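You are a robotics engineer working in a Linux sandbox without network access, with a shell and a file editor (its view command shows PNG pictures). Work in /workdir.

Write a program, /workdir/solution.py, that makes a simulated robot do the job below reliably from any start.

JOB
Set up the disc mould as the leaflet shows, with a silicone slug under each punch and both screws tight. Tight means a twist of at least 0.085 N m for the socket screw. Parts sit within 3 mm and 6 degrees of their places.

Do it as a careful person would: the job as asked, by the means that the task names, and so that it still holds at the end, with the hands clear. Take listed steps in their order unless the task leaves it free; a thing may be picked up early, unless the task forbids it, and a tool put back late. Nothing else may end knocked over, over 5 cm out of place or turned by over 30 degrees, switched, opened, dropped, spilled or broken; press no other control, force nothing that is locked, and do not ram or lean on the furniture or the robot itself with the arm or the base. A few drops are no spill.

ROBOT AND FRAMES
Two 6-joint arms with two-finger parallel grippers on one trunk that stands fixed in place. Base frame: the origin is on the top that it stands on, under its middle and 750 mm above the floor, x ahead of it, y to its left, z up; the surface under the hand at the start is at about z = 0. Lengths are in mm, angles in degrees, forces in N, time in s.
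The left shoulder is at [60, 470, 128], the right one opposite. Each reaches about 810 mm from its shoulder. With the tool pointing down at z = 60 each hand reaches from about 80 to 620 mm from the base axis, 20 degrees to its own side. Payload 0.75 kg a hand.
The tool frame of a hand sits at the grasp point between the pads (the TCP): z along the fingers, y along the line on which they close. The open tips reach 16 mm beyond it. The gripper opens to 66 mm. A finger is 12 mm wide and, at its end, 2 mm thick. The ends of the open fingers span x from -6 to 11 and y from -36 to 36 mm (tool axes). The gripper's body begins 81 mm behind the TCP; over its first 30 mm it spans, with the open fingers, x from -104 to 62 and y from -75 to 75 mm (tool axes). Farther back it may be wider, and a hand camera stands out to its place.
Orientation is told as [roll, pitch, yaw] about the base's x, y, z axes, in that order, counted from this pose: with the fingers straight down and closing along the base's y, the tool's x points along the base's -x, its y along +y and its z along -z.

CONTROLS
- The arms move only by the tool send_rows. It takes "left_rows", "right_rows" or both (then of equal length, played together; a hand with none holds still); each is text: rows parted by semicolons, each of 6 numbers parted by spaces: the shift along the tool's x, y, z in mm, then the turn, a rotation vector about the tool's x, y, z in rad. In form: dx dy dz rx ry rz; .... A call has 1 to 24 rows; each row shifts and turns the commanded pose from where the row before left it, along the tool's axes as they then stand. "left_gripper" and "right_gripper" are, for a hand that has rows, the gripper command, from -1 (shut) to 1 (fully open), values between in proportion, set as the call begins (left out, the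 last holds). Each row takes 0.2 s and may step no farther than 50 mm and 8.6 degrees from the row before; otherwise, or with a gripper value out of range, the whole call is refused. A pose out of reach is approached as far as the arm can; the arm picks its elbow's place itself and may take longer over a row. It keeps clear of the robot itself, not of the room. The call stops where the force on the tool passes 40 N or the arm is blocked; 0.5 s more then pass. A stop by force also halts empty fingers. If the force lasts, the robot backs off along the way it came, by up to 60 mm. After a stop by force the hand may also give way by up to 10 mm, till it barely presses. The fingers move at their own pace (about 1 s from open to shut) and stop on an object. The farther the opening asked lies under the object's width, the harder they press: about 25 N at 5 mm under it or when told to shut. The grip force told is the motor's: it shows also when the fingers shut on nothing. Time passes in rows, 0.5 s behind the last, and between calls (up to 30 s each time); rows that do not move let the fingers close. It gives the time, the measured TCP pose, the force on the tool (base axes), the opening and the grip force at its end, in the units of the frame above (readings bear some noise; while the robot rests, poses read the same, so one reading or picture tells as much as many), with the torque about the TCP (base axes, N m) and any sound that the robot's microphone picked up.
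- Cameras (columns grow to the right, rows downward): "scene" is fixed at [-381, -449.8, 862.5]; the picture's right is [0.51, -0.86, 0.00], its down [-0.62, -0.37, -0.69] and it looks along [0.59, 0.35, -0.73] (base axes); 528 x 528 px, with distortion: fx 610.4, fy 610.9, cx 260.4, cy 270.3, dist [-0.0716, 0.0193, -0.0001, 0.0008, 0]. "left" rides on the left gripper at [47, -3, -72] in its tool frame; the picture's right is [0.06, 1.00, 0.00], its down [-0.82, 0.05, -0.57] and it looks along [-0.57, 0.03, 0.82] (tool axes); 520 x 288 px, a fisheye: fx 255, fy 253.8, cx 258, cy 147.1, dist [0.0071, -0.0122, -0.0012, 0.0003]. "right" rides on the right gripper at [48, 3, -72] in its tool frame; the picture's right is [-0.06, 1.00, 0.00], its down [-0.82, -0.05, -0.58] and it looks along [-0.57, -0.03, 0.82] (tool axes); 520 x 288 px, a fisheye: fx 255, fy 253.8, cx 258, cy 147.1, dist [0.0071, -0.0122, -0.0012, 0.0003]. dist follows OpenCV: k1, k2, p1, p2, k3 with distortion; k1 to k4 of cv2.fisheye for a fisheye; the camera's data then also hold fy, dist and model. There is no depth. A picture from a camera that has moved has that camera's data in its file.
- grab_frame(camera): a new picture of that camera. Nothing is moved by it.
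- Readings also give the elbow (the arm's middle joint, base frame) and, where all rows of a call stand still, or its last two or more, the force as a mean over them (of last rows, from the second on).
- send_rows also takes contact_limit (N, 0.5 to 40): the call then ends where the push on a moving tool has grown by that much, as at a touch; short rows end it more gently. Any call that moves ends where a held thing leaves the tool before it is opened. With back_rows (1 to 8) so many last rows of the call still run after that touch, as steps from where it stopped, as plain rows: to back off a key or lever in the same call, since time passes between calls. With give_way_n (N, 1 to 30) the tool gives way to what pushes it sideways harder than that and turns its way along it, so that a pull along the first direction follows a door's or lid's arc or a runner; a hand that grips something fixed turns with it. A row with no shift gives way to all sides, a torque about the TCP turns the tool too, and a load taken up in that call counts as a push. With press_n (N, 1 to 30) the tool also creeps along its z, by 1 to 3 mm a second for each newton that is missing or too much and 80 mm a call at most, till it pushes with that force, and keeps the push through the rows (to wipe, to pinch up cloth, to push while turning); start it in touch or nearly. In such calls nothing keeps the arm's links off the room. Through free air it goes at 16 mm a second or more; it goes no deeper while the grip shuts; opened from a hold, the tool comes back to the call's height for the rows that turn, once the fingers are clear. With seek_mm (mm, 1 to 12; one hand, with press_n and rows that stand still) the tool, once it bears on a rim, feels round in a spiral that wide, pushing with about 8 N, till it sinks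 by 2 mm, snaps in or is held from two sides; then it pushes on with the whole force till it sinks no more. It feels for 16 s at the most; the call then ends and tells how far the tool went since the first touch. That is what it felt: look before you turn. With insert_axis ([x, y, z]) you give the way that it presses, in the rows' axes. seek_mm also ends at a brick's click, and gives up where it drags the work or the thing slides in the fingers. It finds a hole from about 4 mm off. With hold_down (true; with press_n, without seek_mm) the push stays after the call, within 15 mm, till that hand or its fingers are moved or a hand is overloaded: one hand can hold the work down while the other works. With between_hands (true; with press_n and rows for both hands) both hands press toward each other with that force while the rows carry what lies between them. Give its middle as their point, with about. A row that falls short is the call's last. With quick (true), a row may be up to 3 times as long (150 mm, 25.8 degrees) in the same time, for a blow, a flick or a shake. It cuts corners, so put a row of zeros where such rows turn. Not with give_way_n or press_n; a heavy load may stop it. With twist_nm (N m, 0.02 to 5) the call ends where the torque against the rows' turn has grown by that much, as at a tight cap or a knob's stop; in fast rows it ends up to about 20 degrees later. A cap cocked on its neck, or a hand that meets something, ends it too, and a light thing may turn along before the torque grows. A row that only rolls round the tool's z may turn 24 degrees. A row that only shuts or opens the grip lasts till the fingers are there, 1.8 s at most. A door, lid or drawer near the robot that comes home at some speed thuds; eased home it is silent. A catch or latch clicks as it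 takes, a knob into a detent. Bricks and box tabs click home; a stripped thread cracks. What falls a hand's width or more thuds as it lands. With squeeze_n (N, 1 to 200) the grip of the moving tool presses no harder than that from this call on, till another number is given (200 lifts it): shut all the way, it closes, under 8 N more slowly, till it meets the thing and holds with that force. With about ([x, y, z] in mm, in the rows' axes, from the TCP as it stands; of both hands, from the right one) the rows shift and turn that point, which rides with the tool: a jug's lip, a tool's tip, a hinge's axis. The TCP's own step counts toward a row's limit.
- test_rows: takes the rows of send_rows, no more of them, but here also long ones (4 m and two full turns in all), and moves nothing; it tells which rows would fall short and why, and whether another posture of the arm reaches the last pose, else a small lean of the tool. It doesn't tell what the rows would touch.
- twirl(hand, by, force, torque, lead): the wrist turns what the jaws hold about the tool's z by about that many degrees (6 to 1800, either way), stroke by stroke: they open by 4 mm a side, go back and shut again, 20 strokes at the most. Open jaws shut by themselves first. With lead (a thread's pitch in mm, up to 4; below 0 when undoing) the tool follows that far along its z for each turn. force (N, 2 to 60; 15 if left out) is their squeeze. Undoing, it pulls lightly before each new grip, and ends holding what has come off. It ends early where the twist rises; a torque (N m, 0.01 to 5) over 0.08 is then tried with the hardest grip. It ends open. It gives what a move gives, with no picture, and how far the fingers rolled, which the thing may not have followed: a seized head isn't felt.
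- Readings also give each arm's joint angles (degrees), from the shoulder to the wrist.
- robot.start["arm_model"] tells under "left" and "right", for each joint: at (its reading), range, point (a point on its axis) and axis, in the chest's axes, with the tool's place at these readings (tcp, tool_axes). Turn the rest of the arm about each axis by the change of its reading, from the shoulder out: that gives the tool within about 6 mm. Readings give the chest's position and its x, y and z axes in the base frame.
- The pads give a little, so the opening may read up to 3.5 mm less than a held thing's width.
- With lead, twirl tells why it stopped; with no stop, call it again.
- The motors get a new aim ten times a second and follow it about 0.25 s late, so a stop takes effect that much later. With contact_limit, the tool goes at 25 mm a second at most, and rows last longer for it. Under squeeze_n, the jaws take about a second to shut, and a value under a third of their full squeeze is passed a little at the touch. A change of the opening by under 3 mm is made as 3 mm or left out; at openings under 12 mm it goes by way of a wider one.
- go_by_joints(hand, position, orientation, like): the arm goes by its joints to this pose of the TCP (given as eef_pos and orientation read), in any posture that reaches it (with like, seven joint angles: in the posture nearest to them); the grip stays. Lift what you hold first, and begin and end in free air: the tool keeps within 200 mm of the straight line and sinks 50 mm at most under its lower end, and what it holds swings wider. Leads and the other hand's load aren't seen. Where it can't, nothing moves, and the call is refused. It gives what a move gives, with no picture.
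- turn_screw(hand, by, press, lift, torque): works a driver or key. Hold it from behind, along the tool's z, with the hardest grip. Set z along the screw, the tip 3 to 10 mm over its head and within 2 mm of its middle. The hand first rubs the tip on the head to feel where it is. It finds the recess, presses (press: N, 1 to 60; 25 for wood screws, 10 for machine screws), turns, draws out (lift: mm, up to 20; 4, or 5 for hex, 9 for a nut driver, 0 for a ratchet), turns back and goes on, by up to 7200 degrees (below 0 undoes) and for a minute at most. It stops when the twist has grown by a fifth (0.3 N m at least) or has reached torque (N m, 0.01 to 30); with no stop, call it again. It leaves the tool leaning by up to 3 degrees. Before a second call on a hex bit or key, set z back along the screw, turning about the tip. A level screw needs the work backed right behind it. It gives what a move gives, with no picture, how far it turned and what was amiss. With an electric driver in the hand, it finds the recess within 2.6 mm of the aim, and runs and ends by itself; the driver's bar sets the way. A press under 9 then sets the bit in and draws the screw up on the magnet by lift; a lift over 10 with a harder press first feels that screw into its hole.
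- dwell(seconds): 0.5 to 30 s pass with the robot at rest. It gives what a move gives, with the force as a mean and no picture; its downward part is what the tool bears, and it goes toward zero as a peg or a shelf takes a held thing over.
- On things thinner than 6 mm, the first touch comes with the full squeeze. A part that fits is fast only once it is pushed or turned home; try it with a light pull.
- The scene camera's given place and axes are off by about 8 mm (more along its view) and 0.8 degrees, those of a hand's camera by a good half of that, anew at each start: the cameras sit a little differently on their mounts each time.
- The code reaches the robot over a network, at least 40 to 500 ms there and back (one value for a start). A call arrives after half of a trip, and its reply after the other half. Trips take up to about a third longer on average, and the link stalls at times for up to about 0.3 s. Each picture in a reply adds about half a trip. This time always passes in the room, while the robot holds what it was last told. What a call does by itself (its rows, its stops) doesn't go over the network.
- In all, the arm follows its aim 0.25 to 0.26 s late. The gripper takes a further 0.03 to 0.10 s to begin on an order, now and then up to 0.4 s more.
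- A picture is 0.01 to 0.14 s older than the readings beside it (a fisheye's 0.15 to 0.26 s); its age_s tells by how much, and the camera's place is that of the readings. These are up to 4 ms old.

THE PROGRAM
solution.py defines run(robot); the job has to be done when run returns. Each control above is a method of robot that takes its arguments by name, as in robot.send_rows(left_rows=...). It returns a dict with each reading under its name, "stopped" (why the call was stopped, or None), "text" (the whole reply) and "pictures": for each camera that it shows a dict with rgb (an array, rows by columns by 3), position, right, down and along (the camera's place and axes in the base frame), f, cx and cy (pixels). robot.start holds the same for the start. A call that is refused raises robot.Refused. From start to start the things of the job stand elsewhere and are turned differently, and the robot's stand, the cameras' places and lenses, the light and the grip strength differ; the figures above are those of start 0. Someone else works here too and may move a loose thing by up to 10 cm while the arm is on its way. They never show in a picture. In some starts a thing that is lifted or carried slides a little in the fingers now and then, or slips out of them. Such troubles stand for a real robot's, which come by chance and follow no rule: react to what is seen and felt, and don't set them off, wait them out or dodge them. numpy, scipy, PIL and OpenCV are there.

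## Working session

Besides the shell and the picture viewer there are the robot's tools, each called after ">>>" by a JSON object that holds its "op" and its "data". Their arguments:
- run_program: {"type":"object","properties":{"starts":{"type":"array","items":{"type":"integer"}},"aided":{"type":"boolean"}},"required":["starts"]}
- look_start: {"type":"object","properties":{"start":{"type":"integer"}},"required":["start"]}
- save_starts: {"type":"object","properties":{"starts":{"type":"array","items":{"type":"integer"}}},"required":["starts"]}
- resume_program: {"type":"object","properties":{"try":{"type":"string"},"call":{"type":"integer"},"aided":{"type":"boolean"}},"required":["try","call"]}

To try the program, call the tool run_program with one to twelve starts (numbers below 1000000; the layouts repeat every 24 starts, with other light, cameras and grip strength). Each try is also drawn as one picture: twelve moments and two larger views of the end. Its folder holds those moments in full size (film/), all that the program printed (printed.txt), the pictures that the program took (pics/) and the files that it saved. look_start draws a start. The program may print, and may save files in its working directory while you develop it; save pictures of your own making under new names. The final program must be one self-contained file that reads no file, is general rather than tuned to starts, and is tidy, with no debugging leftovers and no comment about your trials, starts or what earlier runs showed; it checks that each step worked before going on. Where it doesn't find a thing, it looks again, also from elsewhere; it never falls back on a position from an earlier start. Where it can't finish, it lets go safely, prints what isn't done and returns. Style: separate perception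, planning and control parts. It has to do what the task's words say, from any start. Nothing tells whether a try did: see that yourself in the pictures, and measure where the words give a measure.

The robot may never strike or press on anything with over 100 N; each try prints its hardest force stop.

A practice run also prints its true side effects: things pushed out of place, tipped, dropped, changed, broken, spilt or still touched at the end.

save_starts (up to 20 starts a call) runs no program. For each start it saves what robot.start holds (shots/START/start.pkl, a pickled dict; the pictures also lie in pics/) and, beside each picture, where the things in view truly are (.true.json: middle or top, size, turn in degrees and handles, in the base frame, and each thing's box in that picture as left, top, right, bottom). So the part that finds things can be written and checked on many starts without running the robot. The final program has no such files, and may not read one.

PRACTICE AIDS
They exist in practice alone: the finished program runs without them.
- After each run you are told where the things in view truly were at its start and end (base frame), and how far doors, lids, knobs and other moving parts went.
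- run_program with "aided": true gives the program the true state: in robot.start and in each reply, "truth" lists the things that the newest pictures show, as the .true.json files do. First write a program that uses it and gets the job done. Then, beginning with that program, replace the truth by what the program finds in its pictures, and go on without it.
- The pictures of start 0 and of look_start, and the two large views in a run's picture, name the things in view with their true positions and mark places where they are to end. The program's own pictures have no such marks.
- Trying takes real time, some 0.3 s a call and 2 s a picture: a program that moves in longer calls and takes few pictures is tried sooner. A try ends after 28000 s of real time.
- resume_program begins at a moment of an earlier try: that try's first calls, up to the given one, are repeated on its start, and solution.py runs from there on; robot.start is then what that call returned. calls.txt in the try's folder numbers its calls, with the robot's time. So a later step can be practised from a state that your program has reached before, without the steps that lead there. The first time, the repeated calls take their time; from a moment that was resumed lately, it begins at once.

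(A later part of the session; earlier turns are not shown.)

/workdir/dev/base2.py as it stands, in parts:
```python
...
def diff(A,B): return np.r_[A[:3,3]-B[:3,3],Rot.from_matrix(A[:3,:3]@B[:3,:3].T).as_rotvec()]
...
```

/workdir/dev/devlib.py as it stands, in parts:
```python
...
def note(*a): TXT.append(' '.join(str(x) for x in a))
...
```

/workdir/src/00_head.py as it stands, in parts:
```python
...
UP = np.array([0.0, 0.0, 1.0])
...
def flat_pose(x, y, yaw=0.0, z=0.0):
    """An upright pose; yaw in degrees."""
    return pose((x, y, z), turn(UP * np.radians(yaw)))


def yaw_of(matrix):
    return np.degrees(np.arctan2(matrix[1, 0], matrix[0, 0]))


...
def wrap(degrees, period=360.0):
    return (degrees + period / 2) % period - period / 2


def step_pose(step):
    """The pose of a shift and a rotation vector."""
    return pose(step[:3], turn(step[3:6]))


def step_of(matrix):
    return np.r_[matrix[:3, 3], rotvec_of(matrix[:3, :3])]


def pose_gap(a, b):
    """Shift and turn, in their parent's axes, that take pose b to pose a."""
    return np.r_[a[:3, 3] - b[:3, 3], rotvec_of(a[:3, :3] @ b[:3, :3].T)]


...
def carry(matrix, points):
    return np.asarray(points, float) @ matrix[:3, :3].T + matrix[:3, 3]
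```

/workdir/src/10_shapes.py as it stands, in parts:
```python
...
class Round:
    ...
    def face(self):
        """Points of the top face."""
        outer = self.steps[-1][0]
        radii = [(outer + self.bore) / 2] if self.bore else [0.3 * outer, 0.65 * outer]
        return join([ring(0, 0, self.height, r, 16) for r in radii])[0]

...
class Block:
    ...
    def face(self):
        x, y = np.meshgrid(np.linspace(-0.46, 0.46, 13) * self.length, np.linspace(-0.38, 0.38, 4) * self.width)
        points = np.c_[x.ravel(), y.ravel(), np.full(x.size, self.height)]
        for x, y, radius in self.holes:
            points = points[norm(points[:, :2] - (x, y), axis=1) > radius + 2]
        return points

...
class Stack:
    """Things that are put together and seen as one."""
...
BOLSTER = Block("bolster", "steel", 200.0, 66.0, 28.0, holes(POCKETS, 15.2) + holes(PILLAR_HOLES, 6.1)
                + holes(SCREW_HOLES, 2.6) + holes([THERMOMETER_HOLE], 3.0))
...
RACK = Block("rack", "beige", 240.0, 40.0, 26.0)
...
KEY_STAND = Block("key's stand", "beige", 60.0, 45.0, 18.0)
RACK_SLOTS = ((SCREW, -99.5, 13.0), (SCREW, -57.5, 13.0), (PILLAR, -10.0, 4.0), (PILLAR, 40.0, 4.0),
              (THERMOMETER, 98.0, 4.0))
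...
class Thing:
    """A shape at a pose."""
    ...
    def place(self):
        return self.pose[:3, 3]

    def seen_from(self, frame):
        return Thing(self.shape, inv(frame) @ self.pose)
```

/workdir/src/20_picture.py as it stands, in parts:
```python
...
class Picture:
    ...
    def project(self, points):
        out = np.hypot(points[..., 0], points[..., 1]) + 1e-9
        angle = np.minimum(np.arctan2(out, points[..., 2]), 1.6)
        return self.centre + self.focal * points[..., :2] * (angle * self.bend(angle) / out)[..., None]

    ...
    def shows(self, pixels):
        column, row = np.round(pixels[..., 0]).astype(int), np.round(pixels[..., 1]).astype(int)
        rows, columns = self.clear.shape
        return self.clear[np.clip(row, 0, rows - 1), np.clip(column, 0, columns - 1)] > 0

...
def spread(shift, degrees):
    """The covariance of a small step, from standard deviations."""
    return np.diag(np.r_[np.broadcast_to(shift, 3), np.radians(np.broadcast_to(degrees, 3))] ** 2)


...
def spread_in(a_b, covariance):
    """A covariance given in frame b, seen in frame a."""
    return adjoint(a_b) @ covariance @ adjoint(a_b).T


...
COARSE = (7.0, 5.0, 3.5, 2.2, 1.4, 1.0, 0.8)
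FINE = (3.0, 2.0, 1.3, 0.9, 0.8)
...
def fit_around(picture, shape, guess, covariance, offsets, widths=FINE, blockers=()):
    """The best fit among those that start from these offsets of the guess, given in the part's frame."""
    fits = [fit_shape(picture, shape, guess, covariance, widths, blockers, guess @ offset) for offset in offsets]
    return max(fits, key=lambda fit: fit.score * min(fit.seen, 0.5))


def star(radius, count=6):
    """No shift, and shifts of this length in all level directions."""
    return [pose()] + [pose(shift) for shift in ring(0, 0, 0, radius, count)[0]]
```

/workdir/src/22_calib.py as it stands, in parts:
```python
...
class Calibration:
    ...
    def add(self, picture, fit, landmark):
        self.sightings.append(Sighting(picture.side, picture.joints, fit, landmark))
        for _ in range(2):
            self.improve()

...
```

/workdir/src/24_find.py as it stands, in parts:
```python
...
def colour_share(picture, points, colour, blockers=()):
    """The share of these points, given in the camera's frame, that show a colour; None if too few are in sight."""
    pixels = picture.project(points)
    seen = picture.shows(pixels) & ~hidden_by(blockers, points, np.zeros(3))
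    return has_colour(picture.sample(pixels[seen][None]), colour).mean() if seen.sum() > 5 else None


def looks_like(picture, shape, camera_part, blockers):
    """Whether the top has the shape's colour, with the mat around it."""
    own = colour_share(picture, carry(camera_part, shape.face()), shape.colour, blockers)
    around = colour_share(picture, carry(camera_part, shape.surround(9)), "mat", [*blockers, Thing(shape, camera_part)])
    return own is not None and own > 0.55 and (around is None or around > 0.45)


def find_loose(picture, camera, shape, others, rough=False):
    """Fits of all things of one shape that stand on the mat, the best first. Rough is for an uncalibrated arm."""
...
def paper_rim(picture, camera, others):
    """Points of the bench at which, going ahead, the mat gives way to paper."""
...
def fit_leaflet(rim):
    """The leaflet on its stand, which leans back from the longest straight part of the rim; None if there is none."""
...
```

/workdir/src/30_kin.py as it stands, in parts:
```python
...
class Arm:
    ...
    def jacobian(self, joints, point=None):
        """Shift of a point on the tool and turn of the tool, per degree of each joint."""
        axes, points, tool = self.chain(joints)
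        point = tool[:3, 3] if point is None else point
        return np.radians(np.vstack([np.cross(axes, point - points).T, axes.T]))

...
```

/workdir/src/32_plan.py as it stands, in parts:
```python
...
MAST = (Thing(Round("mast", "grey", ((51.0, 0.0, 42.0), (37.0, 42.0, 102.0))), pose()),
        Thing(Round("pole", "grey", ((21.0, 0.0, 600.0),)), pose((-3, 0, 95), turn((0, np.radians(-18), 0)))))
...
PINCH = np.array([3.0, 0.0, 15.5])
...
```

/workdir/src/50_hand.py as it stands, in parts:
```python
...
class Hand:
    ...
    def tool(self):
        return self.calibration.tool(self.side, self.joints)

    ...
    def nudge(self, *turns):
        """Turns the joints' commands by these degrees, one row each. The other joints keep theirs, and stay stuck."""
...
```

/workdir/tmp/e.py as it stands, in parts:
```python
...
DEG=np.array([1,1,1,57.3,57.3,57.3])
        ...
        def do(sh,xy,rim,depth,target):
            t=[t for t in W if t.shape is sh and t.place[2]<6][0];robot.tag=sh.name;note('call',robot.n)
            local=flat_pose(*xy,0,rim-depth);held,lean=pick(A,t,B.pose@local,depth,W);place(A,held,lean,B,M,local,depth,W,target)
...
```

```bash
cd /workdir
cat > src/26_bench.py <<'E'


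# ======================================================================================================
# Perception: what lies where
# ======================================================================================================

LOADED_RACK = Stack((Thing(RACK, pose()), *(Thing(shape, pose((x, 0, z))) for shape, x, z in RACK_SLOTS)))
HELD_SPREAD = spread((1.0, 0.5, 0.8), (1.5, 4, 3))
SLID_SPREAD = spread((4.0, 0.5, 5.0), (2, 14, 4))
SLIDES = [step_pose((x, 0, z, 0, np.radians(pivot), 0)) for x in (-4, 0, 4) for z in (-5, 0, 5) for pivot in (-14, 0, 14)]


def upright(matrix, level=None):
    return flat_pose(*matrix[:2, 3], yaw_of(matrix), matrix[2, 3] if level is None else level)


def within(picture, camera, thing):
    """The share of a thing's top that lies in the picture, and not too far off."""
    points = carry(inv(camera) @ thing.pose, thing.shape.face())
    return np.mean(picture.shows(picture.project(points)) & (norm(points, axis=1) < 420))


class Bench:
    """The things on the bench, as the pictures have shown them."""

    def __init__(self, calibration):
        self.calibration = calibration
        self.mould = self.rack = self.leaflet = self.key = None
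        self.members = [Thing(BOLSTER, pose())]
        self.racked = list(LOADED_RACK.members)
        self.loose = []

    def things(self, without=None):
        """Everything that is known, in the base frame."""
        groups = [(self.mould, self.members), (self.rack, self.racked)]
        joined = [Thing(m.shape, holder.pose @ m.pose) for holder, members in groups if holder
                  for m in members if m is not without]
        return joined + [thing for thing in (*self.loose, self.leaflet) if thing and thing is not without]

    def blockers(self, camera, without=None):
        return [thing.seen_from(camera) for thing in (*self.things(without), *MAST)]

    def pose_of(self, part):
        return self.rack.pose @ part.pose if part in self.racked else part.pose

    def spares(self, shape):
        return [part for part in self.loose + (self.racked if self.rack else []) if part.shape is shape]

    def forget(self, part):
        (self.racked if part in self.racked else self.loose).remove(part)

    def fits_of(self, thing, pictures, shape=None):
        """For each picture that should show a thing, its fit there."""
        pairs = []
        for picture in pictures:
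            camera = self.calibration.camera(picture)
            if within(picture, camera, thing) > 0.4:
                blockers = self.blockers(camera, thing) if shape is None else []
                fit = fit_around(picture, shape or thing.shape, inv(camera) @ thing.pose, spread((4, 4, 2), (0.6, 0.6, 2)),
                                 star(4, 3), COARSE[1:], blockers)
                if not looks_like(picture, thing.shape, fit.pose, blockers):
                    fit.score = min(fit.score, 0.3)
                pairs += [(picture, fit)] * bool(fit.seen > 0.3)
        return pairs

    def candidates(self, shape, pictures):
        """Things of one shape that are not known yet, those that most pictures agree on first."""
        found = []
        for picture in pictures:
            camera = self.calibration.camera(picture)
            for fit in find_loose(picture, camera, shape, [*self.things(), *MAST]):
                found += [Thing(shape, upright(camera @ fit.pose @ flat_pose(0, 0, half), 0.0))
                          for half in ((0, 180) if shape is RACK else (0,))]
        distinct = [a for k, a in enumerate(found) if not any(norm(pose_gap(a.pose, b.pose) * (1, 1, 1, 9, 9, 9)) < 5 for b in found[:k])]
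        whole = Stack(tuple(self.racked)) if shape is RACK else None
        support = {thing: sum(fit.seen ** 2 * (fit.score - 0.5) for _, fit in self.fits_of(thing, pictures, whole))
                   for thing in distinct}
        ranked = []
        for thing in sorted(distinct, key=lambda thing: -support[thing]):
            if support[thing] > 0.04 and all(norm(thing.place - other.place) > 18 for other in ranked):
                ranked.append(thing)
        note('cands', shape.name, [(t.place[:2].round().tolist(), round(float(support[t]), 2)) for t in ranked])  #DEV
        return ranked

    def learn_from(self, thing, pictures, shape=None):
        """Calibrates the arms on a flat thing."""
        for picture, fit in self.fits_of(thing, pictures, shape):
            if fit.score > (0.6 if shape else 0.75) and fit.seen > 0.45:
                self.calibration.add(picture, fit, thing)

    def find_mould(self, pictures):
        """Finds the bolster with arms that are not calibrated yet, and takes a first calibration from it."""
        sightings = [(picture, fit) for picture in pictures
                     for fit in find_loose(picture, self.calibration.camera(picture), BOLSTER, list(MAST), rough=True)]
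        sightings.sort(key=lambda pair: -pair[1].seen * (pair[1].score - 0.65))
        chosen = {}
        for picture, fit in sightings:
            seen = upright(self.calibration.camera(picture) @ fit.pose, 0.0)
            note('bolster', picture.side, '%.2f %.2f' % (fit.score, fit.seen), seen[:2, 3], round(yaw_of(seen)))  #DEV
            self.mould = self.mould or Thing(BOLSTER, seen)
            if abs(wrap(yaw_of(seen) - yaw_of(self.mould.pose))) < 15 and norm(seen[:3, 3] - self.mould.place) < 70:
                chosen.setdefault(picture.side, (picture, fit))
        if len(chosen) < len(self.calibration.arms):
            self.mould = None
            return False
        for picture, fit in chosen.values():
            self.calibration.add(picture, fit, self.mould)
        return True

    def find_leaflet(self, pictures):
        self.leaflet = None
        self.leaflet = fit_leaflet(np.vstack([paper_rim(p, self.calibration.camera(p), self.things()) for p in pictures]))

    def find_rack(self, pictures):
        self.rack = None
        self.rack = next(iter(self.candidates(RACK, pictures)), None)

    def find_key(self, pictures):
        for stand in self.candidates(KEY_STAND, pictures)[:1]:
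            self.key = Thing(KEY_ROOM, stand.pose)

    def find_parts(self, shape, count, pictures):
        """Drops the loose things of a shape that the pictures show to be gone, and makes up their number."""
        for thing in [thing for thing in self.loose if thing.shape is shape]:
            fits = self.fits_of(thing, pictures)
            if fits and max(fit.score for _, fit in fits) < 0.5:
                self.loose.remove(thing)
        missing = count - len(self.spares(shape))
        if missing > 0:
            self.loose += self.candidates(shape, pictures)[:missing]

    def see_group(self, picture, holder, members, blockers=(), reach=0.0):
        """The pose at which a picture shows the mould or the rack; None if it is not within reach of its place."""
        camera = self.calibration.camera(picture)
        guess = inv(camera) @ holder.pose
        covariance = spread((1 + reach / 2, 1 + reach / 2, 1), (0.3, 0.3, 0.3 + reach / 4))
        fit = fit_around(picture, Stack(tuple(members)), guess, covariance, star(reach) if reach else [pose()],
                         COARSE if reach else FINE, blockers)
        note('  group %s %.2f %.2f' % (holder.shape.name, fit.score, fit.seen), step_of(inv(guess) @ fit.pose) * DEG)  #DEV
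        return camera @ fit.pose if fit.score > 0.55 and fit.seen > 0.12 else None

    def see_mould(self, picture, blockers=()):
        """The mould's pose as a picture shows it. Its known place follows if it has been pushed."""
        seen = self.see_group(picture, self.mould, self.members, blockers)
        if seen is None:
            seen = self.see_group(picture, self.mould, self.members, blockers, reach=7.0)
        if seen is not None and norm(pose_gap(seen, self.mould.pose) * (1, 1, 0, 0, 0, 80)) > 2.5:
            self.mould.pose = upright(seen, 0.0)
        return seen

    def see_member(self, picture, mould, member, blockers=(), rise=0.2):
        """The fit, in the mould's frame, of a part that is in it. It may stand higher by about rise."""
        camera_mould = inv(self.calibration.camera(picture)) @ mould
        others = [*blockers, *(Thing(m.shape, camera_mould @ m.pose) for m in self.members if m is not member)]
        fit = fit_around(picture, member.shape, camera_mould @ member.pose, spread((0.5, 0.5, rise), (rise / 4, rise / 4, 0.5)),
                         [pose(UP * z) for z in np.arange(0, 3 * rise, 3)], FINE[1:], others)
        fit.pose = inv(camera_mould) @ fit.pose
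        return fit

    def see_spare(self, picture, part, reach):
        """Where a picture shows a part that is still to be set in; None if it is not within reach of its place."""
        camera = self.calibration.camera(picture)
        if part in self.racked and reach > 3:
            seen = self.see_group(picture, self.rack, self.racked, reach=reach)
            if seen is not None:
                self.rack.pose, reach = upright(seen), 2.0
        blockers = self.blockers(camera, part)
        fit = fit_around(picture, part.shape, inv(camera) @ self.pose_of(part), spread((reach, reach, 1), (0.3, 0.3, 3)),
                         star(reach), COARSE if reach > 3 else FINE, blockers)
        note('  spare %s %.2f %.2f' % (part.shape.name, fit.score, fit.seen), (camera @ fit.pose)[:3, 3] - self.pose_of(part)[:3, 3])  #DEV
        share = colour_share(picture, carry(fit.pose, part.shape.face()), part.shape.colour, blockers)
        if fit.score < (0.4 if part in self.racked else 0.5) or share is None or share < 0.4:
            return None
        seen = upright(camera @ fit.pose)
        if part in self.loose:
            part.pose = seen
        return seen

    def see_held(self, picture, held):
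        """Updates a held part's pose in the tool's frame. Returns the fit's score."""
        mount = self.calibration.mount(picture.side)
        guess, pinch = inv(mount) @ held.pose, inv(held.pose) @ pose(PINCH)
        fit = fit_around(picture, held.shape, guess, spread_in(pinch, HELD_SPREAD), star(1.5, 4))
        slid = fit_around(picture, held.shape, guess, spread_in(pinch, SLID_SPREAD),
                          [pinch @ slide @ inv(pinch) for slide in SLIDES])
        note('  held %.2f %.2f' % (fit.score, fit.seen), step_of(inv(pinch) @ inv(guess) @ fit.pose @ pinch) * DEG, 'slid %.2f' % slid.score, step_of(inv(pinch) @ inv(guess) @ slid.pose @ pinch) * DEG, picture.opening)  #DEV
        if slid.score > fit.score + 0.1:
            fit = slid
        held.pose = mount @ fit.pose
        return fit.score
E
cat > src/52_insert.py <<'E'


# ======================================================================================================
# Control: setting a held part into a hole
# ======================================================================================================

WAIST, SHOULDER, ELBOW, FOREARM, PITCH, ROLL = np.eye(6)


class Probe:
    """Fine moves of a held part's foot, made with as few joints as will do.

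    The force readings are too rough for light parts. A touch shows instead as a lag: the foot stays behind its
    command, and the soft arm presses with about 1.5 N for each millimetre of it. Sideways the wrist gives easily,
    so a chamfer guides the part.
    """

    TOUCH = 3.0
    ENTRY = 2.6

    def __init__(self, hand, held):
        self.hand, self.held = hand, held
        self.free_lag = self.lag

    @property
    def pose(self):
        return self.hand.tool @ self.held.pose

    @property
    def height(self):
        return self.pose[2, 3]

    @property
    def lag(self):
        hand = self.hand
        return carry(hand.arm.tool(hand.joints) - hand.command, self.held.place)[2]

    @property
    def slopes(self):
        return self.hand.arm.jacobian(self.hand.arm.joints(self.hand.tool), self.pose[:3, 3])

    def rise_to(self, height):
        """Lifts the foot by the shoulder alone."""
        for _ in range(6):
            if self.height > height - 1:
                break
            self.hand.nudge(SHOULDER * min(height - self.height, 6) / self.slopes[2, 1])

    def enter(self, goal):
        """Comes down by the shoulder while waist and wrist steer. Tells whether the foot went in at the goal pose."""
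        joints, axes = ([0, 1, 4, 5], [0, 1, 2, 5]) if isinstance(self.held.shape, Block) else ([0, 1, 4], [0, 1, 2])
        self.free_lag, tolerance = np.inf, 0.6
        for _ in range(36):
            gap, lag, slopes = self.height - goal[2, 3], self.lag, self.slopes
            if gap < -self.ENTRY:
                return True
            if gap < 1.5 and not np.isfinite(self.free_lag):
                self.free_lag = lag
            if lag - self.free_lag > (self.TOUCH if gap < 1.5 else 2 * self.TOUCH):
                return False
            steer = np.zeros(6)
            steer[joints] = np.linalg.solve(slopes[np.ix_(axes, joints)], pose_gap(goal, self.pose)[axes]) * 0.7
            steer[1] = 0
            miss = norm((slopes @ steer)[[0, 1, 5]] * (1, 1, 65 * (len(axes) > 3))) / 0.7
            waits = 0.8 < gap < 4 and miss > tolerance
            tolerance += 0.12 * waits
            down = 0 if waits else np.clip(gap - 2, 1.7, 3)
            before = self.hand.joints
            self.hand.nudge(np.clip(steer, -0.8, 0.8) * (gap > 0.8 and miss > 0.4) - SHOULDER * down / slopes[2, 1])
            note('     gap %.1f miss %.1f down %.1f lag %.1f' % (gap, miss, down, lag - self.free_lag), (self.pose - goal)[:3, 3])  #DEV
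            if (self.hand.joints - before)[1] > 0.08 and self.height > goal[2, 3] + 0.8:
                self.free_lag = self.lag
        return False

    def sink(self, height):
        """Goes straight down to a height, or until it bears on something."""
        for _ in range(40):
            if self.height < height or self.lag - self.free_lag > self.TOUCH + 1:
                break
            self.hand.nudge(np.linalg.solve(self.slopes, np.r_[0, 0, -2.2, 0, 0, 0]))
        note('     sunk %.1f lag %.1f' % (self.height - height, self.lag - self.free_lag))  #DEV

    def wiggle(self, radius, twist):
        """Leans round a circle by waist and wrist, and twists to and fro by some degrees."""
        slopes = self.slopes
        across, along = radius / norm(slopes[:2, 0]), radius / norm(slopes[:2, 4])
        offsets = [np.sin(angle / 4) * (WAIST * across * np.cos(angle) + PITCH * along * np.sin(angle)
                                        + ROLL * twist * np.sin(1.5 * angle)) for angle in np.linspace(0, 4 * np.pi, 17)]
        self.hand.nudge(*np.diff(offsets, axis=0))
E
grep -n "PINCH\|HOVER" src/*.py | head -30
```

```text
src/26_bench.py:182:        guess, pinch = inv(mount) @ held.pose, inv(held.pose) @ pose(PINCH)
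src/32_plan.py:124:PINCH = np.array([3.0, 0.0, 15.5])
src/32_plan.py:126:HOVER = 26.0
src/32_plan.py:131:    return tool_at(part[:3, 3] + UP * HANDLING[shape].tips, heading, lean) @ pose(-PINCH)
src/32_plan.py:166:        cost, heading = best_heading(taking, shape, thing.pose, lean, (0, 12, HOVER, handling.rise))
src/32_plan.py:169:            cost += best_heading(setting, shape, seat, lean, (0, depth + 8, depth + HOVER),
```

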